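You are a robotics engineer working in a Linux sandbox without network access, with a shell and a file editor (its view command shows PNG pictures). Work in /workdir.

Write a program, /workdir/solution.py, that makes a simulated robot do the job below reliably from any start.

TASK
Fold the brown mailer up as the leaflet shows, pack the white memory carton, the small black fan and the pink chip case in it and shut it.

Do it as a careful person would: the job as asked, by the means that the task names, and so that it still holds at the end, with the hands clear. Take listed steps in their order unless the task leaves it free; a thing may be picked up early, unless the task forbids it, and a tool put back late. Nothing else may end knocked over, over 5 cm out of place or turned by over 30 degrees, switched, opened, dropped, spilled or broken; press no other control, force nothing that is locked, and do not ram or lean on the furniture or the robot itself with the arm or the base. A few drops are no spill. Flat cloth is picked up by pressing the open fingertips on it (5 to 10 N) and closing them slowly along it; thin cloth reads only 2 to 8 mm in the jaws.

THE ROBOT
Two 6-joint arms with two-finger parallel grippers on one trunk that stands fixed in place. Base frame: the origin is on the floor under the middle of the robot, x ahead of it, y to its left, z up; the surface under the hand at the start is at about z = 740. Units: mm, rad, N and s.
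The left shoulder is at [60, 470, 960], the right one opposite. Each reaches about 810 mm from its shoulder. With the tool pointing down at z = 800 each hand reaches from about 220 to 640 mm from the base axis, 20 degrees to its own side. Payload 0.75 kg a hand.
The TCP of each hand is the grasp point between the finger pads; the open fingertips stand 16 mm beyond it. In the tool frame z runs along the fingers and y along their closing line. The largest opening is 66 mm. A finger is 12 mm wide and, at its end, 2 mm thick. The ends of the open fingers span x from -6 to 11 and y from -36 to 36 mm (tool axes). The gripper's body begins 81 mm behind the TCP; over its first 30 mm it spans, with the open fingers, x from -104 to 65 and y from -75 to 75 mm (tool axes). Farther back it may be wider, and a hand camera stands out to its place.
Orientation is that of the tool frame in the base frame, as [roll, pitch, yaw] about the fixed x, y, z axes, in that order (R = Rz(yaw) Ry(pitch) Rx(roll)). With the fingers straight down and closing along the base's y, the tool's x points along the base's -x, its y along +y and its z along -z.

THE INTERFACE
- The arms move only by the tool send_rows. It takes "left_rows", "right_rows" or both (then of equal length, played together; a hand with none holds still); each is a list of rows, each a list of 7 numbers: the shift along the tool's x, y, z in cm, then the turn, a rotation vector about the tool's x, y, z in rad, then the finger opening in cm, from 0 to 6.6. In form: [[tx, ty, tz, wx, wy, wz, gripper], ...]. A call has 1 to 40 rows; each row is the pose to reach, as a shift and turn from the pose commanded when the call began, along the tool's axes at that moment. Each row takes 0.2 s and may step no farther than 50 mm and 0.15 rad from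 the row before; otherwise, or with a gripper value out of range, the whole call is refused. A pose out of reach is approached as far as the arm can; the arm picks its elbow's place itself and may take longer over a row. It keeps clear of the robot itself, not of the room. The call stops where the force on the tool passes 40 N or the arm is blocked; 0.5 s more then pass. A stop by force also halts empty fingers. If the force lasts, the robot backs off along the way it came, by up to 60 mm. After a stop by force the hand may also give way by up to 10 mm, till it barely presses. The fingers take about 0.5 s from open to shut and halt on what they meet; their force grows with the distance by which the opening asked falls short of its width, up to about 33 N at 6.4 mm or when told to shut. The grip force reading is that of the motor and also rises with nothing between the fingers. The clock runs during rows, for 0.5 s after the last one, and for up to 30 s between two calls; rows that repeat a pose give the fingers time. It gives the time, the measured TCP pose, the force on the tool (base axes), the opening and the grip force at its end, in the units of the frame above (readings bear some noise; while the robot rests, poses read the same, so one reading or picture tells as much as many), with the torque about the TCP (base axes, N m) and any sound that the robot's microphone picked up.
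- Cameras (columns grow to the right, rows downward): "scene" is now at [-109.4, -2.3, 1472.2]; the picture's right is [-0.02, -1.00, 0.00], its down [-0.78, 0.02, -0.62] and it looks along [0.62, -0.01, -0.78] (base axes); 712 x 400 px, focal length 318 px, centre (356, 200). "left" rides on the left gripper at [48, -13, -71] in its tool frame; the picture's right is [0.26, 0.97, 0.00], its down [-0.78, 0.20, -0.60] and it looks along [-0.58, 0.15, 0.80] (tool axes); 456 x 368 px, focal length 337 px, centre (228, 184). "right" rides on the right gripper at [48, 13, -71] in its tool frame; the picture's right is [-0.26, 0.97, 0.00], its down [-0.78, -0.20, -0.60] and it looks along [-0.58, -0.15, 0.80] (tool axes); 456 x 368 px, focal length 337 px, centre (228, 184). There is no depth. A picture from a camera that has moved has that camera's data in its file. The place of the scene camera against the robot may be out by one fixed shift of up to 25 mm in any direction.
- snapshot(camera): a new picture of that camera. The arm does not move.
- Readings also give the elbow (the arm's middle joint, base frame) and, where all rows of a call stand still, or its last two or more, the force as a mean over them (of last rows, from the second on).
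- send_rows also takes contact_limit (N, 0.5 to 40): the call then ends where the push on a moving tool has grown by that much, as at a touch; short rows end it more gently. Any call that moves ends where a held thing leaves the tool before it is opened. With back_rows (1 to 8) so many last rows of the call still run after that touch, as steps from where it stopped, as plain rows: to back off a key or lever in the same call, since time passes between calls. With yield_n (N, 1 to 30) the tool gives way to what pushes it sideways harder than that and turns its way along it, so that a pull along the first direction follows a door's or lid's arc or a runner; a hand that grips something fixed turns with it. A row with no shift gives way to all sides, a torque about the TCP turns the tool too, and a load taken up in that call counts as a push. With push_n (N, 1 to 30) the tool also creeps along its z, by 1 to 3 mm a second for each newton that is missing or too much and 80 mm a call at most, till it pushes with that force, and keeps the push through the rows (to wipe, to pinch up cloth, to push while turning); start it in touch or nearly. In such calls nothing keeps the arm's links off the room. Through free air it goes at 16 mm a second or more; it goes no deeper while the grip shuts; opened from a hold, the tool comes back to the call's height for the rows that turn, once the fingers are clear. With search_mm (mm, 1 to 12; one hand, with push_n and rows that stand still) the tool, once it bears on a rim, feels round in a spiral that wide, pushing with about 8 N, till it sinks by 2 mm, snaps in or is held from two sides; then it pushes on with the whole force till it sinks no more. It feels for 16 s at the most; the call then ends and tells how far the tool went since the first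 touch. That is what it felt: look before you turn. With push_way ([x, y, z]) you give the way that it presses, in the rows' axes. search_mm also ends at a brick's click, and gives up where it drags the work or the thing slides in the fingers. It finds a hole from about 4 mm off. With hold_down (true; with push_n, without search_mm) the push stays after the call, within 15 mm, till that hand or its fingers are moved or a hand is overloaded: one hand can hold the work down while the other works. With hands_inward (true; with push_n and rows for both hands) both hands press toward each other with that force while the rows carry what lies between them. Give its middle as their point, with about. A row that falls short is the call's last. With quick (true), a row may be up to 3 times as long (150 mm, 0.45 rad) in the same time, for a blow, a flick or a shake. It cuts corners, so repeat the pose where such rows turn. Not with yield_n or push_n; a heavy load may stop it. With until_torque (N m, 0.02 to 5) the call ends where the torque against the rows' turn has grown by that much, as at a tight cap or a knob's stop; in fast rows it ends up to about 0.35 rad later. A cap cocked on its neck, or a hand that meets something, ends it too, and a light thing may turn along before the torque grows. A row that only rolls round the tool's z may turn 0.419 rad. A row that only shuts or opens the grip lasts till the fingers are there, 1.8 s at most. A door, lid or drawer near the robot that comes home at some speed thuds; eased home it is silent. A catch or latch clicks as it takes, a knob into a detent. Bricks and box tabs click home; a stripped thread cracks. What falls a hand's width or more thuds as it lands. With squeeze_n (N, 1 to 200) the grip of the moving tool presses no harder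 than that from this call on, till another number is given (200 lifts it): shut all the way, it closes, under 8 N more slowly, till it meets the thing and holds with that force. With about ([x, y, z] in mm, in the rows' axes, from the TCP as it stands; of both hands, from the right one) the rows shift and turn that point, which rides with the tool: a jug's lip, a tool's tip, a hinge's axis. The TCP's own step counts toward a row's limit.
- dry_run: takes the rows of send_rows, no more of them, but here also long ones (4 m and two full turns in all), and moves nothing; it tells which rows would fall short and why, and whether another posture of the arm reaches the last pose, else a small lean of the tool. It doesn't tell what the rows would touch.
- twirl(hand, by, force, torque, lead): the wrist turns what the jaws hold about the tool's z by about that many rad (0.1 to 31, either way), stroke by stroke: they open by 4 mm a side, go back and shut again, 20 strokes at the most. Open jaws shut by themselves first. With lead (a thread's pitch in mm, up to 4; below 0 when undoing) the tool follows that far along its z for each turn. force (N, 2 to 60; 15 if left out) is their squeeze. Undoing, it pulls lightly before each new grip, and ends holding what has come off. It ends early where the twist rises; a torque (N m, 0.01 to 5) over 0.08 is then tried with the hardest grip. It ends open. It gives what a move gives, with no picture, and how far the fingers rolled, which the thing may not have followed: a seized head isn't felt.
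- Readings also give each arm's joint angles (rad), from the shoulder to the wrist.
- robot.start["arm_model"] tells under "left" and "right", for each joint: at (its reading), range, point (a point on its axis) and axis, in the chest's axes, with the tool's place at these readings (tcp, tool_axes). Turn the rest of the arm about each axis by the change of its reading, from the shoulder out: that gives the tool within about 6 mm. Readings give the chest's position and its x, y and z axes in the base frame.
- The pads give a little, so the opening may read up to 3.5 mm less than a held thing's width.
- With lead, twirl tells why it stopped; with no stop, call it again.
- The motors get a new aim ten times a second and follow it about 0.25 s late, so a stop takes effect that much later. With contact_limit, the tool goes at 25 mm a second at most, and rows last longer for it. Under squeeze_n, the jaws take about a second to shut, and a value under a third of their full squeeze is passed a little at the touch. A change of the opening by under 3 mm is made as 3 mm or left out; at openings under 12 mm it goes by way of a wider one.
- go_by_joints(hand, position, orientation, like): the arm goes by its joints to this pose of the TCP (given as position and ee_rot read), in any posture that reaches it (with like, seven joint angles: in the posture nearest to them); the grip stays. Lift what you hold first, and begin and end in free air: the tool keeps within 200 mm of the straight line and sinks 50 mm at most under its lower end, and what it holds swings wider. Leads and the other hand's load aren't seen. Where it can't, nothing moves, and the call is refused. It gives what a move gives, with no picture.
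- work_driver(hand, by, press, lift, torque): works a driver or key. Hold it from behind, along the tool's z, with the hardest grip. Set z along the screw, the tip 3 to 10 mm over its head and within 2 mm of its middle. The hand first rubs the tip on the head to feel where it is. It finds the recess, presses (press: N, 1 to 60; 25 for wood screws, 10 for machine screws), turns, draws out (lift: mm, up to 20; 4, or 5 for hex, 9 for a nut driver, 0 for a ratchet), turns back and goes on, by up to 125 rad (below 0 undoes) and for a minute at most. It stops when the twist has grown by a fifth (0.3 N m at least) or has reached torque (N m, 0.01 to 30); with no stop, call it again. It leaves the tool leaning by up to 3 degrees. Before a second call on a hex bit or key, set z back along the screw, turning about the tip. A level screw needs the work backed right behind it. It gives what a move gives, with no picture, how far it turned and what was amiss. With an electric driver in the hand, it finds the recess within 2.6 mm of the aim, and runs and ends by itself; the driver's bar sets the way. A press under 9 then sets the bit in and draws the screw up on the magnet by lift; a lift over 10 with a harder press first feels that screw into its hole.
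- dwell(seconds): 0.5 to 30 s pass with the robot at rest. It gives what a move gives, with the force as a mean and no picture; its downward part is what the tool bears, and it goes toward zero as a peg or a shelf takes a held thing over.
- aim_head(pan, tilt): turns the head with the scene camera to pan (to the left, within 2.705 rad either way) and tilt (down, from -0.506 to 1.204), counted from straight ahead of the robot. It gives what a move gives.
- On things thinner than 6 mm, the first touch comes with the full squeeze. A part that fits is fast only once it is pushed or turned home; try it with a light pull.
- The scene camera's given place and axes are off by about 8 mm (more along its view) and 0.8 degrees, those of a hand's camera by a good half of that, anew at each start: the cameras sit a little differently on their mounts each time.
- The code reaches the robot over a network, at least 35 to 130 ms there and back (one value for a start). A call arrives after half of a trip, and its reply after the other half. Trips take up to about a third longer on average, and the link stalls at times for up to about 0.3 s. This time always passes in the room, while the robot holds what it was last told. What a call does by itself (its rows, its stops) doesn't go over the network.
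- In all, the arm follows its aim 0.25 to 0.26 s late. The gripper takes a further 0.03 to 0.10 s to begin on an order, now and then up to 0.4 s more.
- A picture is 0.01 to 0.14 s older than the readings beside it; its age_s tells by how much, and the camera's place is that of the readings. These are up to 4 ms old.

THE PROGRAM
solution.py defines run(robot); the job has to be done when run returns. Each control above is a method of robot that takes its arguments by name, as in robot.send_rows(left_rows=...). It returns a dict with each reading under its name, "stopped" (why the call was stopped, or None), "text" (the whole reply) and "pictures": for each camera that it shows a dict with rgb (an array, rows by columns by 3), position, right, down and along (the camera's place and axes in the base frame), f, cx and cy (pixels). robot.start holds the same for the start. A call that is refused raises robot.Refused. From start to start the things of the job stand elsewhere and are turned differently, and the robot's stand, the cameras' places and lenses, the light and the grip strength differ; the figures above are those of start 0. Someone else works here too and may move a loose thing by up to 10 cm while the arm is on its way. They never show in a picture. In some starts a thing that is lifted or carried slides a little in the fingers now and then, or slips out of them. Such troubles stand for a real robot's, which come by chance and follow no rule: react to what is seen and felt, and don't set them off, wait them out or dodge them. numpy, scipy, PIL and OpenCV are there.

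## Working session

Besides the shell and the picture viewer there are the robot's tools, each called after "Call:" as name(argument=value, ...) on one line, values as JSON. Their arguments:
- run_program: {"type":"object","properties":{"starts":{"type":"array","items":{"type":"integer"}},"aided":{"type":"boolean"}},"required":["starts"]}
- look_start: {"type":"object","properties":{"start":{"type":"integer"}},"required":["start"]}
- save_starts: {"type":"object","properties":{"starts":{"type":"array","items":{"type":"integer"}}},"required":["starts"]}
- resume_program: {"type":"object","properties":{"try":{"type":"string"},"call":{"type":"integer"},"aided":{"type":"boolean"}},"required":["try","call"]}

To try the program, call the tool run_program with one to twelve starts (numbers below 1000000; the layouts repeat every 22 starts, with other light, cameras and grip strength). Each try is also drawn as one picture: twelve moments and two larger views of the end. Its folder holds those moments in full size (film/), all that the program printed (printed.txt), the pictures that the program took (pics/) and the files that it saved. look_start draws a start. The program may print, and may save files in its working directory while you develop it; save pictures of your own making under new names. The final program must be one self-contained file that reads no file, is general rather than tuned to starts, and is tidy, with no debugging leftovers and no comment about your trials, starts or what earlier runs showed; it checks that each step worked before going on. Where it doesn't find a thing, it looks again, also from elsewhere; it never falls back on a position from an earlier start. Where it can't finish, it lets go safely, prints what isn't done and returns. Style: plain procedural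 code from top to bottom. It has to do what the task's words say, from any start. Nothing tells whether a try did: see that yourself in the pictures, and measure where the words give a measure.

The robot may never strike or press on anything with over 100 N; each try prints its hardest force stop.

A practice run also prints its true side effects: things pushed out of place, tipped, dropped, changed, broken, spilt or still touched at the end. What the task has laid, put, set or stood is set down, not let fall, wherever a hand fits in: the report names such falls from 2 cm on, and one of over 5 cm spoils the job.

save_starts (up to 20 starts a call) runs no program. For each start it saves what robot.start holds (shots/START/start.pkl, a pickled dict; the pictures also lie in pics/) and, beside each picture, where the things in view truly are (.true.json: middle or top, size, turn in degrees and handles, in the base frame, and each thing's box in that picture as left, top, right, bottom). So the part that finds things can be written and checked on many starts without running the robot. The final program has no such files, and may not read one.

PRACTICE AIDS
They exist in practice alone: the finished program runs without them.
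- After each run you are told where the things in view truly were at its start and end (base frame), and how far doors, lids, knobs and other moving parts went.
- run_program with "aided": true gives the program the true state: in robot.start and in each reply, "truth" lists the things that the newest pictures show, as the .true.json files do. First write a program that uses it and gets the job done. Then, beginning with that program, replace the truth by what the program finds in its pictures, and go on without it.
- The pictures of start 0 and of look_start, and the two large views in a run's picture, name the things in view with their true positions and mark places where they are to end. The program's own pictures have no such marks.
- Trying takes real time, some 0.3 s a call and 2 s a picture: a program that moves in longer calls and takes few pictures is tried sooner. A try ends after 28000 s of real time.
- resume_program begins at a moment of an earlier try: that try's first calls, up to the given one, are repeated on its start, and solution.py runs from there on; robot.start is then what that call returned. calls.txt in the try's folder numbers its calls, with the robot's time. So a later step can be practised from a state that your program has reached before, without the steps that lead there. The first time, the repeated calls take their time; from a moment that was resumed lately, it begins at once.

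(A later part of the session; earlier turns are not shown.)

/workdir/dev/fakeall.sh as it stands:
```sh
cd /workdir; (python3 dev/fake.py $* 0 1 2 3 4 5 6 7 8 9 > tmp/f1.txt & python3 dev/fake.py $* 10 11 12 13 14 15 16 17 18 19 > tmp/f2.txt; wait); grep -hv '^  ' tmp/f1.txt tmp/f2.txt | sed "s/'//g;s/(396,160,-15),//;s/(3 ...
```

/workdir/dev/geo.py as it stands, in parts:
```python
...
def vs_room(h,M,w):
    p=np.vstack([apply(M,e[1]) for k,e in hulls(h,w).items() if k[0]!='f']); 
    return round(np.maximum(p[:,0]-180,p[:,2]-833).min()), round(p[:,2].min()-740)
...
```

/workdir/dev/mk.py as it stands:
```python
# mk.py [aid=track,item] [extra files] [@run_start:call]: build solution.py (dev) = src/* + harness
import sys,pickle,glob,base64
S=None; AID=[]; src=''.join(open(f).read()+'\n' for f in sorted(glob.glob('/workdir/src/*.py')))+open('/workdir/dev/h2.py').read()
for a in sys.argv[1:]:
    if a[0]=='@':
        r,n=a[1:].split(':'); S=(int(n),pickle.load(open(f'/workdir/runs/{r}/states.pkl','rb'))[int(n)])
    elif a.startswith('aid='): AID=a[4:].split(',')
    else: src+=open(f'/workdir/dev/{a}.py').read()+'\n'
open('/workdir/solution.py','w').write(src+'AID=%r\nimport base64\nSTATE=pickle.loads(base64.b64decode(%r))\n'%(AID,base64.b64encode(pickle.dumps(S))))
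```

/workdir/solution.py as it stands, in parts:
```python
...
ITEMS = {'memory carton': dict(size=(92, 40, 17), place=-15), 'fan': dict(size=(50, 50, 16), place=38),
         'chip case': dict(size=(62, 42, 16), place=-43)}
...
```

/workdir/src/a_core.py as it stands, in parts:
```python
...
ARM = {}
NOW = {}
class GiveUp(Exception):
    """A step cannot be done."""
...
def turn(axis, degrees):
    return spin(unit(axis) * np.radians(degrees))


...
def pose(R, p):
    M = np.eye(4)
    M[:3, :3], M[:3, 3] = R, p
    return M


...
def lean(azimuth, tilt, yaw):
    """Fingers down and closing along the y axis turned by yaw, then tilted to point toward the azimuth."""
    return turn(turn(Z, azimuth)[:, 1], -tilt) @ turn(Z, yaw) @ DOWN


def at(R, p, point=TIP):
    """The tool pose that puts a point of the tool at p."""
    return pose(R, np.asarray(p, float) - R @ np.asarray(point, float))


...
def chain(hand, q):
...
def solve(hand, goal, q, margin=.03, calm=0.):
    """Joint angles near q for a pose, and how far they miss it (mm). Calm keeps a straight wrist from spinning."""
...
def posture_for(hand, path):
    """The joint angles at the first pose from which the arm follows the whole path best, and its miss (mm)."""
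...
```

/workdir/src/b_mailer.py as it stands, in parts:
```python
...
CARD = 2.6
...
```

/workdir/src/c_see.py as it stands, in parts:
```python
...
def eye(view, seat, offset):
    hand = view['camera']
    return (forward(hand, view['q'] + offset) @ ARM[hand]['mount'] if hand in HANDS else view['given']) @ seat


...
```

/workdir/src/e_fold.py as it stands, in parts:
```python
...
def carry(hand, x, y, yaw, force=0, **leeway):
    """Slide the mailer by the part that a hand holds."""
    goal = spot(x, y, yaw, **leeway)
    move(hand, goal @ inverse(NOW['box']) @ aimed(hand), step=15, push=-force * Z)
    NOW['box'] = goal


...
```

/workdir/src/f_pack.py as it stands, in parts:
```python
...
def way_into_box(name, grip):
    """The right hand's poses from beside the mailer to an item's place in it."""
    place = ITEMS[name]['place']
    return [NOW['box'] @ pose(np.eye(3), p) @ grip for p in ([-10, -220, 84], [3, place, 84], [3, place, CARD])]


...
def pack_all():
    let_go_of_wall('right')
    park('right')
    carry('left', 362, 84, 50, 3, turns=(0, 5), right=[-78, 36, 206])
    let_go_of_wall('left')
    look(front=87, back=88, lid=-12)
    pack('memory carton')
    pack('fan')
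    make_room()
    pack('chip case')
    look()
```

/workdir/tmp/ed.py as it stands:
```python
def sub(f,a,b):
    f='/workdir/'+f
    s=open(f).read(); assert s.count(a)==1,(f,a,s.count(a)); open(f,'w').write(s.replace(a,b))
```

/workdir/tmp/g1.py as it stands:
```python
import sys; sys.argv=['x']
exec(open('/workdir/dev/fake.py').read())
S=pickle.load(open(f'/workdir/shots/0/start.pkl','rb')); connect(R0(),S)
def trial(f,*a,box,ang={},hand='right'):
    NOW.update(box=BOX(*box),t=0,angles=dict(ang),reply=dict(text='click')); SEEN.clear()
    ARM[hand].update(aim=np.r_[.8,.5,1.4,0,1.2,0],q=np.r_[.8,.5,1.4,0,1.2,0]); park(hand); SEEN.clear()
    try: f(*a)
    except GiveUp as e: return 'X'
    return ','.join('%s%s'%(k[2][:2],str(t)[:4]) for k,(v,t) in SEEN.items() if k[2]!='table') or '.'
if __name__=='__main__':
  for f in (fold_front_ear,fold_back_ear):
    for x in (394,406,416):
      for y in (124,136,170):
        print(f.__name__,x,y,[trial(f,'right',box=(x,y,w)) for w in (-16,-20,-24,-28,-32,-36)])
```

```bash
cd /workdir; cat > tmp/g5.py <<'E'
__name__='x'
exec(open('/workdir/tmp/g1.py').read())
for yaw in (35,39,43):
  for x,y in ((357,70),(357,84),(347,96)):
    NOW['box']=BOX(x,y,yaw); r=[]
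    for name in ITEMS:
        ok=[]
        for tilt in (13,18,23):
            g=at(lean(0,tilt,180),[0,0,6+tilt/12]); P=way_into_box(name,g); q,m=posture_for('right',P); o=[]
            for M in P: q=solve('right',M,q)[0]; o.append(abs(q[5]))
            d=np.linalg.norm(chain('right',q)[1][4]-ARM['right']['points'][1]); pl=vs_room('right',P[-1],50)[0]
            ok.append('%d:%.0f/%.0f/%d/%.1f,%.1f'%(tilt,m,d,pl,o[0],o[2]))
        if name[0]!='c': r.append(ok)
    print(yaw,x,y,*r[0],'|',*r[1])
E
python3 tmp/g5.py
```

```text
35 357 70 13:4/556/71/3.0,2.7 18:4/540/63/3.0,2.6 23:2/524/55/3.0,2.5 | 13:4/590/32/3.0,2.6 18:4/575/24/3.0,2.5 23:2/560/15/3.0,2.4
35 357 84 13:3/568/71/3.0,2.6 18:2/552/63/3.0,2.6 23:1/536/55/2.9,2.5 | 13:6/595/32/3.0,2.6 18:2/587/24/3.0,2.5 23:1/573/15/2.9,2.4
35 347 96 13:1/574/61/3.0,2.6 18:0/558/53/2.9,2.6 23:0/543/45/2.9,2.5 | 13:8/595/24/3.0,2.5 18:5/594/16/2.9,2.5 23:1/581/8/2.9,2.4
39 357 70 13:7/557/78/3.0,2.7 18:7/540/70/3.0,2.7 23:6/524/62/3.0,2.6 | 13:7/586/34/3.0,2.6 18:7/570/26/3.0,2.6 23:6/555/17/3.0,2.5
39 357 84 13:7/569/78/3.0,2.7 18:6/552/70/3.0,2.7 23:6/536/62/3.0,2.6 | 13:7/595/34/3.0,2.6 18:6/583/26/3.0,2.6 23:6/568/17/3.0,2.5
39 347 96 13:6/575/68/3.0,2.7 18:5/558/60/3.0,2.6 23:5/542/52/3.0,2.6 | 13:7/595/26/3.0,2.6 18:5/590/18/3.0,2.6 23:5/575/10/3.0,2.5
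43 357 70 13:10/559/84/3.0,2.8 18:10/541/77/3.0,2.8 23:9/525/70/3.0,2.7 | 13:10/583/37/3.0,2.7 18:10/566/29/3.0,2.7 23:9/550/21/3.0,2.6
43 357 84 13:10/571/84/3.0,2.8 18:9/553/77/3.0,2.8 23:9/537/70/3.0,2.7 | 13:10/595/37/3.0,2.7 18:9/579/29/3.0,2.7 23:9/563/21/3.0,2.6
43 347 96 13:9/576/74/3.0,2.8 18:8/559/67/3.0,2.7 23:8/543/60/3.0,2.7 | 13:9/595/28/3.0,2.7 18:8/586/20/3.0,2.6 23:8/571/13/3.0,2.6
```

```bash
cd /workdir; cat > tmp/p.py <<'E'
exec(open('tmp/ed.py').read())
F='src/f_pack.py'
sub(F,"carry('left', 362, 84, 50, 3, turns=(0, 5), right=[-78, 36, 206])","carry('left', 360, 80, 44, 3, right=[-78, 36, 206])")
sub(F,"""    return [NOW['box'] @ pose(np.eye(3), p) @ grip for p in ([-10, -220, 84], [3, place, 84], [3, place, CARD])]""",
"""    return [NOW['box'] @ pose(turn(Z, yaw), p) @ grip
            for yaw, p in ((-32, [-50, -200, 84]), (0, [3, place, 84]), (0, [3, place, CARD]))]""")
sub('dev/fakeall.sh',"s/(362,84,50),//","s/(360,80,44),//")
E
python3 tmp/p.py; bash dev/fakeall.sh -f -r | grep -v "table" | grep -E "GIVE|pack|park|,[3-9]\)|,1[0-9]\)|take_wall|shut" | cut -c1-150
```

```text
let_go_of_wall<pack_all<do_job right right outer 8:  3 3 3 3 3 3 3
let_go_of_wall<pack_all<do_job right right top 8:  4 3 4 4 4 3 4
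let_go_of_wall<pack_all<do_job right right wing 2:  1 1
pack<pack_all<do_job right plate 1:  12
pick<pack<pack_all right plate 1:  9
```

```bash
cd /workdir; cat > dev/stop1.py <<'E'
def crease_front(): raise GiveUp('stop')
E
python3 dev/mk.py aid=track,item stop1
```

```text
(no output)
```

Call:
run_program(starts=[9,12,3,19], aided=true)

```text
start 9: the program ran to its end; ended at 515 s after 290 calls; force stops 0; side effects: none; picture: runs/069_start9/film.png
truly, at the start (base frame, mm): brown mailer middle [295.0, 278.0, 741.0], turned -87.0 degrees; white memory carton middle [445.0, -147.0, 756.0], turned 27.0 degrees; brown mailer inside top [299.0, 278.0, 743.0], turned -87.0 degrees; small black fan middle [483.0, -223.0, 756.0], turned 31.0 degrees; pink chip case middle [408.0, -74.0, 756.0], turned 22.0 degrees; order board middle [445.0, -147.0, 744.0], turned 27.0 degrees; brown mailer right inner wall middle [304.0, 79.0, 741.0], turned to 0.0 degrees (shut 90.0, open 0.0); brown mailer back wall middle [386.0, 282.0, 741.0], turned to -0.0 degrees (shut 90.0, open 0.0); brown mailer right back ear middle [390.0, 161.0, 741.0], turned to 0.0 degrees (shut 90.0, open 0.0); brown mailer right outer wall middle [301.0, 148.0, 741.0], turned to -0.0 degrees (shut 90.0, open 0.0); brown mailer right wall top middle [303.0, 113.0, 741.0], turned to 0.0 degrees (shut 90.0, open 0.0); brown mailer lid middle [475.0, 286.0, 741.0], turned to -0.0 degrees (shut 90.0, open 0.0); brown mailer right lid wing middle [480.0, 175.0, 741.0], turned to 0.0 degrees (shut 90.0, open 0.0); brown mailer front wall middle [205.0, 274.0, 741.0], turned to 0.0 degrees (shut 90.0, open 0.0); brown mailer right front ear middle [212.0, 153.0, 741.0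], turned to -0.0 degrees (shut 90.0, open 0.0); brown mailer left back ear middle [379.0, 403.0, 741.0], turned to 0.0 degrees (shut 90.0, open 0.0)
truly, at the end (base frame, mm): brown mailer middle [270.0, 180.0, 741.0], turned -88.0 degrees; white memory carton middle [444.0, -152.0, 756.0], turned 28.0 degrees; brown mailer inside top [274.0, 181.0, 743.0], turned -88.0 degrees; small black fan middle [485.0, -227.0, 756.0], turned 32.0 degrees; pink chip case middle [405.0, -80.0, 756.0], turned 23.0 degrees; brown mailer right inner wall middle [278.0, -19.0, 742.0], turned to 0.1 degrees (shut 90.0, open 0.0); brown mailer left inner wall middle [263.0, 379.0, 742.0], turned to -0.1 degrees (shut 90.0, open 0.0); brown mailer right wall top middle [277.0, 16.0, 742.0], turned to 0.3 degrees (shut 90.0, open 0.0); brown mailer left wall top middle [264.0, 345.0, 742.0], turned to 0.6 degrees (shut 90.0, open 0.0); brown mailer right front ear middle [186.0, 56.0, 742.0], turned to 0.0 degrees (shut 90.0, open 0.0); brown mailer right outer wall middle [275.0, 51.0, 742.0], turned to 0.1 degrees (shut 90.0, open 0.0); brown mailer left outer wall middle [265.0, 310.0, 742.0], turned to 0.1 degrees (shut 90.0, open 0.0); brown mailer left front ear middle [177.0, 298.0, 742.0], turned to 0.0 degrees (shut 90.0, open 0.0); brown mailer left back ear middle [355.0, 305.0, 742.0], turned to 0.3 degrees (shut 90.0, open 0.0); brown mailer right back ear middle [364.0, 63.0, 742.0], turned to 0.1 degrees (shut 90.0, open 0.0); brown mailer front wall middle [180.0, 177.0, 742.0], turned to 0.2 degrees (shut 90.0, open 0.0)
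truly, parts that move: brown mailer right inner wall turns from 90 (shut) to 0 (open) degrees: 0 at the start, 0 to 0.2 on the way, 0.1 at the end; brown mailer back wall turns from 90 (shut) to 0 (open) degrees: -0 at the start, -0 to -0 on the way, -0 at the end; brown mailer right back ear turns from 90 (shut) to 0 (open) degrees: 0 at the start, 0 to 0.1 on the way, 0.1 at the end; brown mailer right outer wall turns from 90 (shut) to 0 (open) degrees: -0 at the start, -0 to 0.6 on the way, 0.1 at the end; brown mailer right wall top turns from 90 (shut) to 0 (open) degrees: 0 at the start, 0 to 0.4 on the way, 0.3 at the end; brown mailer lid turns from 90 (shut) to 0 (open) degrees: -0 at the start, -0 to 7.4 on the way, 0.2 at the end; brown mailer right lid wing turns from 90 (shut) to 0 (open) degrees: 0 at the start, 0 to 0.1 on the way, 0.1 at the end; brown mailer front wall turns from 90 (shut) to 0 (open) degrees: 0 at the start, 0 to 0.2 on the way, 0.2 at the end
GIVEUP the lid does not come up

start 12: the program ran to its end; ended at 290 s after 149 calls; force stops 0; side effects: mailer lid is still touched; picture: runs/069_start12/film.png
truly, at the start (base frame, mm): brown mailer middle [299.0, 90.0, 742.0], turned -69.0 degrees; white memory carton middle [403.0, -336.0, 756.0], turned 160.0 degrees; brown mailer inside top [303.0, 92.0, 743.0], turned -69.0 degrees; small black fan middle [432.0, -256.0, 756.0], turned 164.0 degrees; pink chip case middle [376.0, -414.0, 756.0], turned 155.0 degrees; brown mailer right outer wall middle [346.0, -31.0, 742.0], turned to -0.0 degrees (shut 90.0, open 0.0); brown mailer back wall middle [384.0, 123.0, 742.0], turned to 0.2 degrees (shut 90.0, open 0.0); brown mailer right back ear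 middle [426.0, 10.0, 742.0], turned to -0.0 degrees (shut 90.0, open 0.0); brown mailer right wall top middle [359.0, -63.0, 742.0], turned to 0.0 degrees (shut 90.0, open 0.0); brown mailer front wall middle [215.0, 57.0, 742.0], turned to 0.0 degrees (shut 90.0, open 0.0); brown mailer right front ear middle [260.0, -55.0, 742.0], turned to 0.0 degrees (shut 90.0, open 0.0); brown mailer right inner wall middle [372.0, -95.0, 742.0], turned to 0.0 degrees (shut 90.0, open 0.0); brown mailer right lid wing middle [507.0, 53.0, 742.0], turned to -0.0 degrees (shut 90.0, open 0.0); brown mailer lid middle [466.0, 155.0, 742.0], turned to 0.3 degrees (shut 90.0, open 0.0); order board middle [403.0, -336.0, 744.0], turned 160.0 degrees; brown mailer left back ear middle [338.0, 235.0, 742.0], turned to -0.0 degrees (shut 90.0, open 0.0)
truly, at the end (base frame, mm): brown mailer middle [377.0, 91.0, 742.0], turned -104.0 degrees; white memory carton middle [403.0, -336.0, 756.0], turned 160.0 degrees; brown mailer inside top [381.0, 90.0, 743.0], turned -104.0 degrees; small black fan middle [432.0, -256.0, 756.0], turned 164.0 degrees; pink chip case middle [376.0, -414.0, 756.0], turned 155.0 degrees; brown mailer left lid wing middle [524.0, 169.0, 800.0], turned to 1.3 degrees (shut 90.0, open 0.0); brown mailer tuck flap middle [502.0, 61.0, 884.0], turned to -1.5 degrees (shut 90.0, open 0.0); brown mailer lid middle [498.0, 61.0, 799.0], turned to 87.3 degrees (shut 90.0, open 0.0); brown mailer left back ear middle [492.0, 187.0, 742.0], turned to 0.2 degrees (shut 90.0, open 0.0); brown mailer back wall middle [465.0, 69.0, 742.0], turned to 0.2 degrees (shut 90.0, open 0.0); brown mailer left outer wall middle [408.0, 217.0, 742.0], turned to 0.2 degrees (shut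 90.0, open 0.0); brown mailer right lid wing middle [472.0, -46.0, 800.0], turned to -1.1 degrees (shut 90.0, open 0.0); brown mailer left wall top middle [416.0, 251.0, 742.0], turned to 0.2 degrees (shut 90.0, open 0.0); brown mailer left inner wall middle [424.0, 284.0, 742.0], turned to -0.0 degrees (shut 90.0, open 0.0); brown mailer right back ear middle [435.0, -48.0, 743.0], turned to 1.3 degrees (shut 90.0, open 0.0); brown mailer right inner wall middle [330.0, -103.0, 742.0], turned to -0.0 degrees (shut 90.0, open 0.0)
truly, parts that move: brown mailer right outer wall turns from 90 (shut) to 0 (open) degrees: -0 at the start, -0 to 0.8 on the way, 0 at the end; brown mailer back wall turns from 90 (shut) to 0 (open) degrees: 0.2 at the start, 0 to 0.3 on the way, 0.2 at the end; brown mailer right back ear turns from 90 (shut) to 0 (open) degrees: -0 at the start, -0 to 1.3 on the way, 1.3 at the end; brown mailer right wall top turns from 90 (shut) to 0 (open) degrees: 0 at the start, 0 to 0.4 on the way, 0.3 at the end; brown mailer front wall turns from 90 (shut) to 0 (open) degrees: 0 at the start, 0 to 0.2 on the way, 0.2 at the end; brown mailer right front ear turns from 90 (shut) to 0 (open) degrees: 0 at the start, 0 to 0 on the way, 0 at the end; brown mailer right inner wall turns from 90 (shut) to 0 (open) degrees: 0 at the start, 0 to 0 on the way, -0 at the end; brown mailer right lid wing turns from 90 (shut) to 0 (open) degrees: -0 at the start, -1.1 to 0.1 on the way, -1.1 at the end
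GIVEUP stop

start 3: the program ran to its end; ended at 488 s after 263 calls; force stops 0; side effects: mailer lid is still touched; picture: runs/069_start3/film.png
truly, at the start (base frame, mm): brown mailer middle [407.0, 193.0, 741.0], turned -90.0 degrees; white memory carton middle [469.0, -188.0, 756.0], turned -84.0 degrees; brown mailer inside top [411.0, 193.0, 743.0], turned -90.0 degrees; small black fan middle [385.0, -197.0, 756.0], turned -80.0 degrees; pink chip case middle [551.0, -179.0, 756.0], turned -89.0 degrees; brown mailer front wall middle [317.0, 193.0, 741.0], turned to 0.0 degrees (shut 90.0, open 0.0); brown mailer right outer wall middle [408.0, 63.0, 741.0], turned to -0.0 degrees (shut 90.0, open 0.0); brown mailer right front ear middle [318.0, 72.0, 741.0], turned to -0.0 degrees (shut 90.0, open 0.0); brown mailer back wall middle [498.0, 194.0, 741.0], turned to -0.0 degrees (shut 90.0, open 0.0); brown mailer right wall top middle [408.0, 29.0, 741.0], turned to 0.0 degrees (shut 90.0, open 0.0); brown mailer left front ear middle [318.0, 314.0, 741.0], turned to -0.0 degrees (shut 90.0, open 0.0); brown mailer left outer wall middle [407.0, 323.0, 741.0], turned to -0.0 degrees (shut 90.0, open 0.0); brown mailer right back ear middle [497.0, 73.0, 741.0], turned to 0.0 degrees (shut 90.0, open 0.0); brown mailer right inner wall middle [408.0, -6.0, 741.0], turned to 0.0 degrees (shut 90.0, open 0.0); order board middle [469.0, -188.0, 744.0], turned -84.0 degrees; brown mailer left back ear middle [496.0, 315.0, 741.0], turned to 0.0 degrees (shut 90.0, open 0.0)
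truly, at the end (base frame, mm): brown mailer middle [387.0, 152.0, 742.0], turned -104.0 degrees; white memory carton middle [469.0, -188.0, 756.0], turned -84.0 degrees; brown mailer inside top [391.0, 151.0, 743.0], turned -104.0 degrees; small black fan middle [385.0, -197.0, 756.0], turned -80.0 degrees; pink chip case middle [551.0, -179.0, 756.0], turned -89.0 degrees; brown mailer left lid wing middle [535.0, 229.0, 800.0], turned to 1.2 degrees (shut 90.0, open 0.0); brown mailer tuck flap middle [513.0, 120.0, 885.0], turned to -0.3 degrees (shut 90.0, open 0.0); brown mailer lid middle [509.0, 122.0, 799.0], turned to 86.5 degrees (shut 90.0, open 0.0); brown mailer left back ear middle [503.0, 248.0, 742.0], turned to 1.3 degrees (shut 90.0, open 0.0); brown mailer back wall middle [475.0, 130.0, 742.0], turned to 0.4 degrees (shut 90.0, open 0.0); brown mailer right lid wing middle [482.0, 14.0, 800.0], turned to -1.5 degrees (shut 90.0, open 0.0); brown mailer left outer wall middle [419.0, 278.0, 742.0], turned to 0.1 degrees (shut 90.0, open 0.0); brown mailer left wall top middle [427.0, 312.0, 742.0], turned to 0.4 degrees (shut 90.0, open 0.0); brown mailer right back ear middle [444.0, 13.0, 743.0], turned to 1.3 degrees (shut 90.0, open 0.0); brown mailer left inner wall middle [436.0, 345.0, 742.0], turned to -0.2 degrees (shut 90.0, open 0.0); brown mailer right inner wall middle [339.0, -41.0, 742.0], turned to -0.0 degrees (shut 90.0, open 0.0)
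truly, parts that move: brown mailer front wall turns from 90 (shut) to 0 (open) degrees: 0 at the start, 0 to 0.2 on the way, 0.2 at the end; brown mailer right outer wall turns from 90 (shut) to 0 (open) degrees: -0 at the start, -0 to 0.7 on the way, 0.2 at the end; brown mailer right front ear turns from 90 (shut) to 0 (open) degrees: -0 at the start, -0 to -0 on the way, 0 at the end; brown mailer back wall turns from 90 (shut) to 0 (open) degrees: -0 at the start, -0 to 0.6 on the way, 0.4 at the end; brown mailer right wall top turns from 90 (shut) to 0 (open) degrees: 0 at the start, 0 to 0.4 on the way, 0.3 at the end; brown mailer left front ear turns from 90 (shut) to 0 (open) degrees: -0 at the start, -0 to -0 on the way, 0 at the end; brown mailer left outer wall turns from 90 (shut) to 0 (open) degrees: -0 at the start, -0 to 0.1 on the way, 0.1 at the end; brown mailer right back ear turns from 90 (shut) to 0 (open) degrees: 0 at the start, 0 to 1.4 on the way, 1.3 at the end
GIVEUP stop

start 19: the program ran to its end; ended at 459 s after 246 calls; force stops 0; side effects: mailer lid is still touched; picture: runs/069_start19/film.png
truly, at the start (base frame, mm): brown mailer middle [248.0, 62.0, 741.0], turned -102.0 degrees; white memory carton middle [438.0, -331.0, 756.0], turned -119.0 degrees; brown mailer inside top [251.0, 61.0, 743.0], turned -102.0 degrees; small black fan middle [364.0, -290.0, 756.0], turned -115.0 degrees; pink chip case middle [510.0, -371.0, 756.0], turned -124.0 degrees; brown mailer back wall middle [336.0, 43.0, 741.0], turned to -0.0 degrees (shut 90.0, open 0.0); brown mailer lid middle [423.0, 25.0, 741.0], turned to -0.0 degrees (shut 90.0, open 0.0); brown mailer right back ear middle [310.0, -75.0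, 741.0], turned to 0.0 degrees (shut 90.0, open 0.0); brown mailer right lid wing middle [401.0, -83.0, 741.0], turned to 0.0 degrees (shut 90.0, open 0.0); brown mailer left back ear middle [360.0, 162.0, 741.0], turned to 0.0 degrees (shut 90.0, open 0.0); brown mailer left lid wing middle [446.0, 133.0, 741.0], turned to 0.0 degrees (shut 90.0, open 0.0); brown mailer right outer wall middle [221.0, -66.0, 741.0], turned to -0.0 degrees (shut 90.0, open 0.0); brown mailer tuck flap middle [507.0, 8.0, 741.0], turned to -0.0 degrees (shut 90.0, open 0.0); brown mailer right wall top middle [214.0, -100.0, 741.0], turned to 0.0 degrees (shut 90.0, open 0.0); brown mailer left outer wall middle [274.0, 189.0, 741.0], turned to -0.0 degrees (shut 90.0, open 0.0); brown mailer right inner wall middle [207.0, -133.0, 741.0], turned to 0.0 degrees (shut 90.0, open 0.0)
truly, at the end (base frame, mm): brown mailer middle [386.0, 153.0, 742.0], turned -104.0 degrees; white memory carton middle [438.0, -331.0, 756.0], turned -119.0 degrees; brown mailer inside top [390.0, 152.0, 743.0], turned -104.0 degrees; small black fan middle [364.0, -290.0, 756.0], turned -115.0 degrees; pink chip case middle [510.0, -371.0, 756.0], turned -124.0 degrees; brown mailer tuck flap middle [510.0, 122.0, 884.0], turned to 0.9 degrees (shut 90.0, open 0.0); brown mailer left lid wing middle [533.0, 230.0, 800.0], turned to 1.2 degrees (shut 90.0, open 0.0); brown mailer lid middle [507.0, 123.0, 799.0], turned to 87.5 degrees (shut 90.0, open 0.0); brown mailer left back ear middle [502.0, 249.0, 742.0], turned to 0.4 degrees (shut 90.0, open 0.0); brown mailer back wall middle [474.0, 131.0, 742.0], turned to 0.2 degrees (shut 90.0, open 0.0); brown mailer right lid wing middle [480.0, 16.0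, 800.0], turned to 0.1 degrees (shut 90.0, open 0.0); brown mailer left outer wall middle [418.0, 279.0, 742.0], turned to 0.1 degrees (shut 90.0, open 0.0); brown mailer left wall top middle [426.0, 313.0, 742.0], turned to 0.3 degrees (shut 90.0, open 0.0); brown mailer right back ear middle [443.0, 14.0, 742.0], turned to 1.3 degrees (shut 90.0, open 0.0); brown mailer left inner wall middle [434.0, 346.0, 742.0], turned to -0.0 degrees (shut 90.0, open 0.0); blue t-shirt middle [652.0, 358.0, 784.0], its own corners (two of the hem, then the upper outer ends) [[558.0, 350.0, 743.0], [662.0, 376.0, 742.0], [571.0, 233.0, 752.0], [584.0, 417.0, 741.0]], the middle of its top edge [761.0, 326.0, 744.0], 12% lying open
truly, parts that move: brown mailer back wall turns from 90 (shut) to 0 (open) degrees: -0 at the start, -0 to 0.3 on the way, 0.2 at the end; brown mailer lid turns from 90 (shut) to 0 (open) degrees: -0 at the start, -0 to 91.9 on the way, 87.5 at the end; brown mailer right back ear turns from 90 (shut) to 0 (open) degrees: 0 at the start, -0.2 to 1.3 on the way, 1.3 at the end; brown mailer right lid wing turns from 90 (shut) to 0 (open) degrees: 0 at the start, 0 to 0.1 on the way, 0.1 at the end; brown mailer left back ear turns from 90 (shut) to 0 (open) degrees: 0 at the start, 0 to 0.4 on the way, 0.4 at the end; brown mailer left lid wing turns from 90 (shut) to 0 (open) degrees: 0 at the start, 0 to 7.9 on the way, 1.2 at the end; brown mailer right outer wall turns from 90 (shut) to 0 (open) degrees: -0 at the start, -0 to 0.5 on the way, 0.1 at the end; brown mailer tuck flap turns from 90 (shut) to 0 (open) degrees: -0 at the start, -0.1 to 0.9 on the way, 0.9 at the end
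GIVEUP stop
```

```bash
cd /workdir; for s in 9 12 3 19; do echo == $s; grep -E "STOP|hold_down:6 r 6|crack_lid:(4 |5|6|7|13)|stand_lid_up:(9|1[0-3]) |LOOK" runs/069_start$s/out.txt | grep -v ",5[0-9] g" | cut -c1-100; done
```

```text
== 9
39 LOOK 1 do_job:4 t94 (300,276,2) was   | err   True 0s
60 LOOK 2 drag:16 t125 (288,186,-3) was box2,6,0,t0  | err   True 0s
67 hold_down:6 r 60,-38,7 g66.0/0 F-6,-12,22  box2,3,0,t0
68 hold_down:6 r 60,-37,7 g66.0/0 F-3,-9,16  box2,3,0,t0
73 crack_lid:4 l 196,104,1 g64.9/0 F-11,4,13  box2,3,0,t0
74 crack_lid:4 l 196,104,1 g64.9/0 F0,-1,10  box2,3,0,t0
75 crack_lid:5 l 196,104,1 g65.5/0 F5,-3,-2  box2,3,0,t0
76 crack_lid:6 l 204,115,4 g25.5/7 F13,3,-3  box-2,2,2,t0
82 LOOK 3 crack_lid:12 t171 (282,186,-0) was box-6,0,3,t0 lid=0 bw=0 | err   True 0s
89 LOOK 4 take_lid:13 t181 (282,186,-0) was  lid=0 bw=-0 | err   True 0s
103 crack_lid:4 l 195,105,1 g65.1/0 F-3,2,12  box2,3,0,t0
104 crack_lid:4 l 195,105,1 g65.1/0 F-2,1,6  box2,3,0,t0
105 crack_lid:5 l 195,105,1 g65.8/0 F7,-2,-5  box2,3,0,t0
106 crack_lid:6 l 205,117,7 g20.0/7 F8,7,-3 lid=4 box-3,1,2,t0
112 LOOK 5 crack_lid:12 t228 (278,186,3) was box-4,0,3,t0 lid=0 bw=0 | err   True 0s
119 LOOK 6 take_lid:13 t238 (278,186,3) was  lid=0 bw=-0 | err   True 0s
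140 LOOK 7 drag:16 t267 (284,180,-2) was   | err   True 0s
154 crack_lid:4 l 196,104,1 g65.1/0 F-12,4,12  box1,2,0,t0
155 crack_lid:4 l 196,104,1 g65.3/0 F-4,1,7  box1,2,0,t0
156 crack_lid:5 l 195,105,1 g66.0/0 F0,1,-4  box1,2,0,t0
157 crack_lid:6 l 198,105,6 g13.8/0 F6,-2,-3  box-3,0,2,t0
165 crack_lid:4 l 197,105,1 g65.3/0 F-10,4,12  box-3,0,2,t0
166 crack_lid:4 l 197,105,1 g65.3/0 F-3,1,6  box-3,0,2,t0
167 crack_lid:5 l 196,104,1 g66.0/0 F-2,1,-3  box-3,0,2,t0
168 crack_lid:6 l 201,104,5 g15.4/0 F3,-1,-2  box-4,0,2,t0
174 crack_lid:4 l 197,104,1 g64.9/0 F-12,4,18  box-4,0,2,t0
175 crack_lid:4 l 197,104,1 g64.6/0 F-5,1,12  box-4,0,2,t0
176 crack_lid:5 l 196,104,1 g65.8/0 F9,-4,-3  box-4,0,2,t0
177 crack_lid:6 l 202,113,4 g15.0/4 F7,4,-2  box-8,-1,4,t0
183 LOOK 8 crack_lid:12 t335 (276,178,2) was box-8,-2,4,t0 lid=1 bw=-0 | err   True 0s
190 LOOK 9 take_lid:13 t346 (276,178,2) was  lid=1 bw=-0 | err   True 0s
210 LOOK 10 drag:16 t374 (284,178,-4) was box-1,-2,-1,t0  | err   True 0s
217 hold_down:6 r 60,-39,7 g66.0/0 F-6,-15,23  box1,3,0,t0
218 hold_down:6 r 60,-39,7 g66.0/0 F-3,-8,16  box1,3,0,t0
224 crack_lid:4 l 197,105,1 g64.9/0 F-10,4,12  box1,3,0,t0
225 crack_lid:4 l 197,105,1 g65.5/0 F-7,3,4  box1,3,0,t0
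226 crack_lid:5 l 197,105,3 g66.0/0 F-2,1,-2  box1,3,0,t0
227 crack_lid:6 l 199,105,4 g15.6/0 F1,0,-4  box1,3,0,t0
234 crack_lid:4 l 196,104,1 g65.3/0 F-4,2,14  box1,3,0,t0
235 crack_lid:4 l 196,104,1 g65.3/0 F3,-1,8  box1,3,0,t0
236 crack_lid:5 l 195,105,1 g66.0/0 F6,-2,-4  box1,3,0,t0
237 crack_lid:6 l 196,104,4 g15.6/0 F6,-2,-4 Lw=0 box1,3,0,t0
245 crack_lid:4 l 197,105,1 g65.1/0 F-11,5,13  box1,3,0,t0
246 crack_lid:4 l 197,105,1 g65.1/0 F-5,2,8  box1,3,0,t0
247 crack_lid:5 l 196,105,1 g66.0/0 F-0,0,-4  box1,3,0,t0
248 crack_lid:6 l 206,115,7 g18.2/8 F13,2,-3 lid=4 box-4,2,1,t0
249 crack_lid:7 l 175,107,60 g14.0/0 F12,-3,-3 lid=0 box-5,1,2,t0
254 LOOK 11 crack_lid:12 t448 (279,179,-2) was box-5,1,2,t0 lid=0 bw=0 | err   True 0s
261 LOOK 12 take_lid:13 t459 (279,179,-2) was  lid=0 bw=-0 | err   True 0s
268 hold_down:6 r 60,-38,8 g66.0/0 F-7,-17,22  box1,4,0,t0
269 hold_down:6 r 60,-38,8 g66.0/0 F-2,-4,16  box1,4,0,t0
274 crack_lid:4 l 196,104,1 g65.1/0 F-3,2,14  box1,4,0,t0
275 crack_lid:4 l 196,104,1 g65.5/0 F-2,-0,7  box1,4,0,t0
276 crack_lid:5 l 196,104,1 g65.8/0 F4,-2,-3  box1,4,0,t0
277 crack_lid:6 l 205,114,5 g25.8/8 F15,2,-3 lid=3 box-2,2,1,t0
283 LOOK 13 crack_lid:12 t505 (273,179,1) was box-6,0,3,t0 lid=0 bw=-0 | err   True 0s
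290 LOOK 14 take_lid:13 t515 (273,178,1) was  lid=0 bw=-0 | err   True 0s
== 12
40 LOOK 1 do_job:4 t96 (299,90,21) was   | err   True 0s
61 LOOK 2 drag:16 t129 (283,86,2) was box8,-5,5,t0  | err   True 0s
83 LOOK 3 drag:16 t160 (275,93,-4) was   | err   True 0s
90 hold_down:6 r 60,-36,10 g66.0/0 F-4,-12,24  box2,2,1,t0
91 hold_down:6 r 60,-36,10 g66.0/0 F-3,-8,17  box2,2,1,t0
97 crack_lid:4 l 196,105,1 g65.1/0 F-14,7,13  box2,3,1,t0
98 crack_lid:4 l 196,105,1 g65.4/0 F-5,5,4  box2,3,1,t0
99 crack_lid:5 l 196,105,1 g65.7/0 F3,-2,-3  box2,3,1,t0
100 crack_lid:6 l 206,115,6 g24.2/8 F16,1,-3 lid=3 box-1,2,2,t0
106 LOOK 4 crack_lid:12 t206 (272,95,-1) was box-3,2,3,t0 lid=2 bw=-0 | err   True 0s
113 LOOK 5 take_lid:13 t218 (272,95,-1) was  lid=2 bw=-0 | err   True 0s
114 hold_down:6 r 62,-40,60 g66.0/0 F-2,-5,3  
120 hold_down:6 r 60,-36,10 g66.0/0 F-5,-9,23  
121 hold_down:6 r 61,-36,10 g66.0/0 F-1,-1,18  
127 crack_lid:4 l 198,104,1 g65.7/0 F0,1,13  
128 crack_lid:4 l 198,104,1 g65.7/0 F0,0,5  
129 crack_lid:5 l 198,104,1 g66.0/0 F6,-2,-4  
130 crack_lid:6 l 205,107,6 g33.8/8 F5,0,-2  
131 crack_lid:7 l 182,115,61 g15.2/3 F17,-2,-1 lid=38 Lw=9 box-4,0,2,t0
136 LOOK 6 crack_lid:12 t264 (268,95,1) was box-4,0,2,t0 lid=14 bw=-0 | err   True 0s
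141 stand_lid_up:9 l 98,114,79 g50.5/1 F9,-3,-2 lid=89 Lw=6 
142 stand_lid_up:11 l 123,51,91 g50.5/0 F-6,6,-0 lid=85 Lw=1 box9,0,-5,t0
143 stand_lid_up:12 l 126,53,92 g3.1/28 F0,5,1 lid=95 box8,0,-4,t0
149 LOOK 7 fold_walls:3 t290 (377,91,-14) was box-6,-14,1,t0 bw=0 lid=87 | err   True 0s
== 3
40 LOOK 1 do_job:4 t95 (408,190,0) was   | err   True 0s
61 LOOK 2 drag:16 t128 (298,143,-4) was box12,4,-1,t0  | err   True 0s
82 LOOK 3 drag:16 t159 (282,142,-4) was box-3,2,-1,t0  | err   True 0s
89 hold_down:6 r 61,-37,7 g65.8/0 F-7,-14,24  
90 hold_down:6 r 61,-37,7 g65.8/0 F-4,-7,18  box2,2,0,t0
97 crack_lid:4 l 198,105,2 g65.0/0 F-3,0,10  box2,2,0,t0
98 crack_lid:4 l 198,105,2 g65.4/0 F-3,1,5  box2,2,0,t0
99 crack_lid:5 l 197,106,2 g65.8/0 F6,-3,-4  box2,2,0,t0
100 crack_lid:6 l 208,115,8 g19.8/9 F11,3,-3 lid=4 
106 LOOK 4 crack_lid:12 t208 (279,142,-2) was box-3,0,2,t0 lid=0 bw=-0 | err   True 0s
113 LOOK 5 take_lid:13 t219 (279,142,-2) was  lid=0 bw=-0 | err   True 0s
126 crack_lid:4 l 197,103,3 g65.0/0 F-3,1,11  box1,3,0,t0
127 crack_lid:4 l 197,103,3 g65.0/0 F1,-2,6  box1,3,0,t0
128 crack_lid:5 l 197,102,3 g65.9/0 F5,-3,-4  box1,3,0,t0
129 crack_lid:6 l 207,113,8 g15.0/4 F8,5,-3 lid=3 box-4,0,2,t0
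137 crack_lid:4 l 195,105,2 g65.0/0 F-6,3,14  box-4,1,3,t0
138 crack_lid:4 l 195,105,2 g65.1/0 F4,-2,10  box-4,1,3,t0
139 crack_lid:5 l 193,106,2 g65.9/0 F6,-3,-5  box-4,1,3,t0
140 crack_lid:6 l 200,113,7 g24.6/8 F13,1,-3 lid=4 box-6,0,4,t0
146 LOOK 6 crack_lid:12 t281 (272,141,2) was box-7,-1,4,t0 lid=1 bw=-0 | err   True 0s
153 LOOK 7 take_lid:13 t292 (272,140,2) was  lid=1 bw=-0 | err   True 0s
175 LOOK 8 drag:16 t324 (290,136,-1) was box5,-4,2,t0  | err   True 0s
176 hold_down:6 r 63,-40,60 g65.8/0 F-3,-8,2  
190 crack_lid:4 l 196,106,2 g63.8/0 F-16,9,16  box1,2,0,t0
191 crack_lid:4 l 195,106,2 g64.2/0 F-11,6,9  box1,2,0,t0
192 crack_lid:5 l 195,106,3 g65.6/0 F2,0,-3  box1,2,0,t0
193 crack_lid:6 l 205,115,5 g24.2/8 F16,0,-3  box-2,1,1,t0
199 LOOK 9 crack_lid:12 t372 (286,136,1) was box-4,0,2,t0 lid=0 bw=-0 | err   True 0s
206 LOOK 10 take_lid:13 t383 (286,136,1) was  lid=0 bw=-0 | err   True 0s
225 LOOK 11 drag:16 t412 (285,140,-4) was   | err   True 0s
232 hold_down:6 r 61,-39,7 g65.8/0 F-7,-15,23  box1,4,0,t0
233 hold_down:6 r 61,-39,7 g65.8/0 F2,3,13  box1,4,0,t0
240 crack_lid:4 l 196,105,2 g65.3/0 F-6,3,12  box1,4,0,t0
241 crack_lid:4 l 196,105,2 g65.3/0 F1,-0,11  box1,3,0,t0
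242 crack_lid:5 l 195,105,2 g65.9/0 F5,-3,-4  box1,3,0,t0
243 crack_lid:6 l 202,112,9 g33.3/8 F11,1,-2 lid=5 box-1,3,1,t0
244 crack_lid:7 l 180,116,61 g16.2/3 F18,-0,-1 Lw=7 lid=37 box-5,1,3,t0
249 LOOK 12 crack_lid:12 t460 (280,141,-1) was box-5,1,3,t0 lid=13 bw=-0 | err   True 0s
255 stand_lid_up:9 l 97,114,81 g50.6/1 F8,-3,-1 Lw=6 lid=89 
256 stand_lid_up:11 l 121,49,94 g50.2/1 F-6,6,0 Lw=1 lid=84 box6,0,-4,t0
257 stand_lid_up:12 l 123,51,94 g2.9/23 F-2,5,-0 lid=94 box5,0,-3,t0
263 LOOK 13 fold_walls:3 t487 (388,149,-14) was box-5,-13,1,t0 bw=0 lid=86 | err   True 0s
== 19
38 LOOK 1 do_job:4 t95 (251,59,-12) was   | err   True 0s
60 LOOK 2 drag:16 t129 (285,131,-3) was   | err   True 0s
67 hold_down:6 r 60,-37,8 g65.9/0 F-7,-15,23  box0,2,0,t0
68 hold_down:6 r 60,-37,9 g65.9/0 F-4,-8,18  box0,2,0,t0
75 crack_lid:4 l 198,106,2 g65.5/0 F-5,3,11  box0,2,0,t0
76 crack_lid:4 l 198,106,2 g65.5/0 F4,-1,6  box0,2,0,t0
77 crack_lid:5 l 197,106,2 g65.9/0 F3,-2,-5  box0,2,0,t0
78 crack_lid:6 l 199,106,7 g13.7/0 F7,-2,-4  box-3,1,1,t0
86 crack_lid:4 l 196,104,2 g65.1/0 F-10,5,13  box-3,1,1,t0
87 crack_lid:4 l 196,104,2 g65.1/0 F-5,1,6  box-3,1,1,t0
88 crack_lid:5 l 195,104,3 g65.9/0 F3,-1,-5  box-3,1,1,t0
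89 crack_lid:6 l 204,113,7 g20.3/8 F8,5,-3 lid=4 box-5,0,3,t0
95 LOOK 3 crack_lid:12 t193 (278,130,1) was box-7,-1,4,t0 lid=0 bw=-0 | err   True 0s
102 LOOK 4 take_lid:13 t204 (278,129,1) was  lid=0 bw=-0 | err   True 0s
124 LOOK 5 drag:16 t235 (284,133,-4) was   | err   True 0s
132 hold_down:6 r 60,-37,8 g65.9/0 F-1,-2,15  box1,3,0,t0
139 crack_lid:4 l 196,106,2 g65.5/0 F-6,4,11  box1,3,0,t0
140 crack_lid:4 l 196,106,2 g65.1/0 F2,-0,6  box1,3,0,t0
141 crack_lid:5 l 196,106,2 g65.9/0 F2,-2,-4  box1,3,0,t0
142 crack_lid:6 l 205,116,7 g21.8/8 F7,5,-3 lid=3 box-2,1,2,t0
148 LOOK 6 crack_lid:12 t283 (279,133,-1) was box-5,0,3,t0 lid=0 bw=-0 | err   True 0s
155 LOOK 7 take_lid:13 t294 (279,133,-1) was  lid=0 bw=-0 | err   True 0s
163 hold_down:6 r 60,-37,9 g65.9/0 F-1,-1,14  box2,3,0,t0
170 crack_lid:4 l 195,105,2 g64.7/0 F-4,3,17  box2,3,0,t0
171 crack_lid:4 l 195,105,2 g65.1/0 F-8,3,12  box2,3,0,t0
172 crack_lid:5 l 195,105,3 g65.9/0 F1,-1,-2  box2,3,0,t0
173 crack_lid:6 l 205,116,5 g27.3/8 F10,3,-3  box-2,2,2,t0
179 LOOK 8 crack_lid:12 t342 (274,133,2) was box-5,0,3,t0 lid=1 bw=-0 | err   True 0s
186 LOOK 9 take_lid:13 t353 (274,133,2) was  lid=1 bw=-0 | err   True 0s
208 LOOK 10 drag:16 t385 (284,130,-2) was box0,-2,1,t0  | err   True 0s
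215 hold_down:6 r 61,-39,8 g65.9/0 F-4,-10,22  box1,3,0,t0
216 hold_down:6 r 61,-39,8 g65.9/0 F-3,-8,17  box1,3,0,t0
223 crack_lid:4 l 196,106,2 g65.1/0 F-1,0,13  box2,3,0,t0
224 crack_lid:4 l 196,106,2 g65.1/0 F-1,1,6  box2,3,0,t0
225 crack_lid:5 l 196,106,2 g65.9/0 F6,-4,-5  box2,3,0,t0
226 crack_lid:6 l 205,115,8 g27.3/8 F8,5,-3 lid=4 box-1,2,2,t0
232 LOOK 11 crack_lid:12 t432 (280,131,1) was box-4,1,3,t0 lid=14 bw=-0 | err   True 0s
238 stand_lid_up:9 l 99,115,79 g50.7/1 F10,-4,-2 lid=88 Lw=6 
239 stand_lid_up:11 l 123,50,95 g50.3/0 F-6,6,0 lid=82 Lw=1 box5,-1,-3,t0
240 stand_lid_up:12 l 125,52,96 g2.0/30 F-5,7,-0 lid=92 box4,-1,-2,t0
246 LOOK 12 fold_walls:3 t459 (388,150,-14) was box-5,-12,1,t0 bw=0 lid=88 | err   True 0s
```

```bash
cd /workdir; for d in runs/066* runs/067*; do echo "${d##*/}: $(grep -E "crack_lid:[4-9] |LOOK.*crack" $d/out.txt | grep -v "g6[56]" | sed -E 's/^[0-9]+ //;s/crack_lid:[0-9]+ (l )?//;s/LOOK [0-9]+ t[0-9]+//;s/\| err.*/;/;s/,t0//;s/was [^ ]* //' | grep -v "^15.,1..,1[23]" | tr '\n' ' ' | cut -c1-330)"; done; grep -n "crack_lid" -A14 runs/067_start0/solution.py | head -16 | cut -c1-170; grep -n "hold_down('right', 15" runs/06[67]_start*/solution.py | cut -c1-90 | sort -u -k3 
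```

```text
066_start0: STOP stopped in row 1 (right hand): the force on the tool passed its limit at 40 N (the reading [] 205,113,9 g29.4/0 F6,-0,-1  box-2,9,1 
066_start14: 207,114,9 g24.2/8 F14,3,-2  box-1,4,1 150,107,101 g20.3/0 F15,-4,-2 lid=12 box-3,5,2  (334,181,0) lid=12 bw=-0 ; 
066_start19: STOP stopped in row 1 (right hand): the force on the tool passed its limit at 40 N (the reading [] 197,108,5 g53.8/2 F-3,3,0  box0,5,0 152,104,111 g19.1/0 F15,-4,-1  box-3,4,0  (309,138,-10) lid=-0 bw=0 ; 193,106,4 g19.1/0 F1,-1,-2  box-11,-7,3 149,108,99 g19.1/0 F16,-5,-2  box-11,-7,3  (297,133,-7) lid=-0 bw=0 ; 196,107,3 g20.3
066_start3: 205,113,12 g25.8/8 F13,3,-3 lid=3 box-1,2,1 151,109,102 g21.1/0 F12,-4,-1 lid=15 box-3,3,2  (333,182,-1) lid=15 bw=-0 ; 
066_start6: 205,115,8 g27.4/8 F17,2,-3  box0,4,1 154,115,102 g20.7/2 F15,1,-0 bw=5 Lw=7 lid=55 box-1,4,2  (321,172,4) lid=18 bw=-0 ; 
066_start9: 194,103,5 g19.8/0 F8,-3,-3  box5,7,0 149,107,103 g19.8/0 F12,-2,-2  box5,7,0  (333,229,-0) lid=0 bw=-0 ; 192,103,3 g21.6/0 F0,1,-2  box-16,-6,3 149,106,100 g21.6/0 F11,-1,-2  box-16,-6,3  (317,223,3) lid=-0 bw=0 ; 193,105,2 g21.4/0 F3,-1,-3  box-17,-7,2 149,108,101 g21.4/0 F10,-2,-3  box-17,-8,2  (301,214,5) lid=-0 bw=0 ; 194,10
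067_start0: 192,102,5 g20.6/0 F7,-2,-3  box2,3,-1 150,106,101 g20.6/0 F14,-4,-1  box2,3,-1  (332,183,-3) lid=-0 bw=0 ; 206,114,11 g27.1/8 F16,4,-2  box-1,4,1 150,106,101 g19.9/0 F11,-3,-2 lid=15 box-2,5,1  (329,187,-1) lid=15 bw=-0 ; 
067_start12: 195,103,2 g64.8/0 F-16,5,10   STOP stopped in row 1 (right hand): the force on the tool passed its limit at 40 N (the reading [] 198,106,4 g50.2/1 F0,-0,-0  box0,2,0 
067_start14: 206,117,9 g24.7/7 F18,4,-2  box-1,4,1 151,108,101 g20.3/0 F15,-4,-2 lid=10 box-3,5,2  (332,185,0) lid=10 bw=-0 ; 
067_start19: 205,114,6 g28.5/8 F16,0,-4  box-1,2,1 151,107,99 g20.3/0 F12,-4,-2 lid=15 box-3,3,2  (305,132,-2) lid=15 bw=0 ; 
067_start3: 193,103,5 g64.6/0 F-2,2,15  box2,3,0 191,103,5 g20.3/0 F2,-1,-2  box2,3,0 147,107,97 g20.3/0 F14,-3,-2  box2,4,0  (337,185,-3) lid=-0 bw=0 ; 194,104,2 g64.3/0 F-12,6,12   205,114,9 g27.5/8 F17,1,-3  box-1,3,1 152,106,100 g21.4/0 F13,-3,-2 lid=13 box-2,4,2  (334,188,-1) lid=13 bw=0 ; 
067_start9: 204,116,12 g26.9/7 F15,5,-2 bw=3 lid=3 box-1,5,1 149,107,101 g20.5/0 F13,-1,-2 bw=-0 lid=13 box-3,5,2  (329,217,-1) lid=13 bw=0 ; 
784:def crack_lid():
785-    """Close a fingertip on the edge of the left wing and lift it until the lid's crease gives."""
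786-    R, inward, edge = lean(199, 4, 109), turn(Z, 199)[:, 0], np.array([220.8, 113, 0])
787-    hold_down('right', 0, -30, 17, 66)
788-    press('left', R, edge - 4 * inward - 1.5 * Z, 1, 66, low_finger(R, 66))
789-    unload('left')
790-    set_grip('left', 20, rest=3, squeeze_n=10)
791-    u, v, _ = edge + 19 * inward
792-    move('left', [on_box(lean(199, min(25, 4 + 1.5 * a), 109),
793-                         [59, np.interp(a, [10, 35], [v, 110]), 0] + np.interp(a, [10, 35], [u - 59, 140]) * turn(Y, -a)[:, 0],
794-                         low_finger(R, 20)) for a in range(3, 46, 3)], step=4, rest=0)
795-    lift('left', 30)
796-    look('right', lid=14, back=0)
797-
798-
--
```

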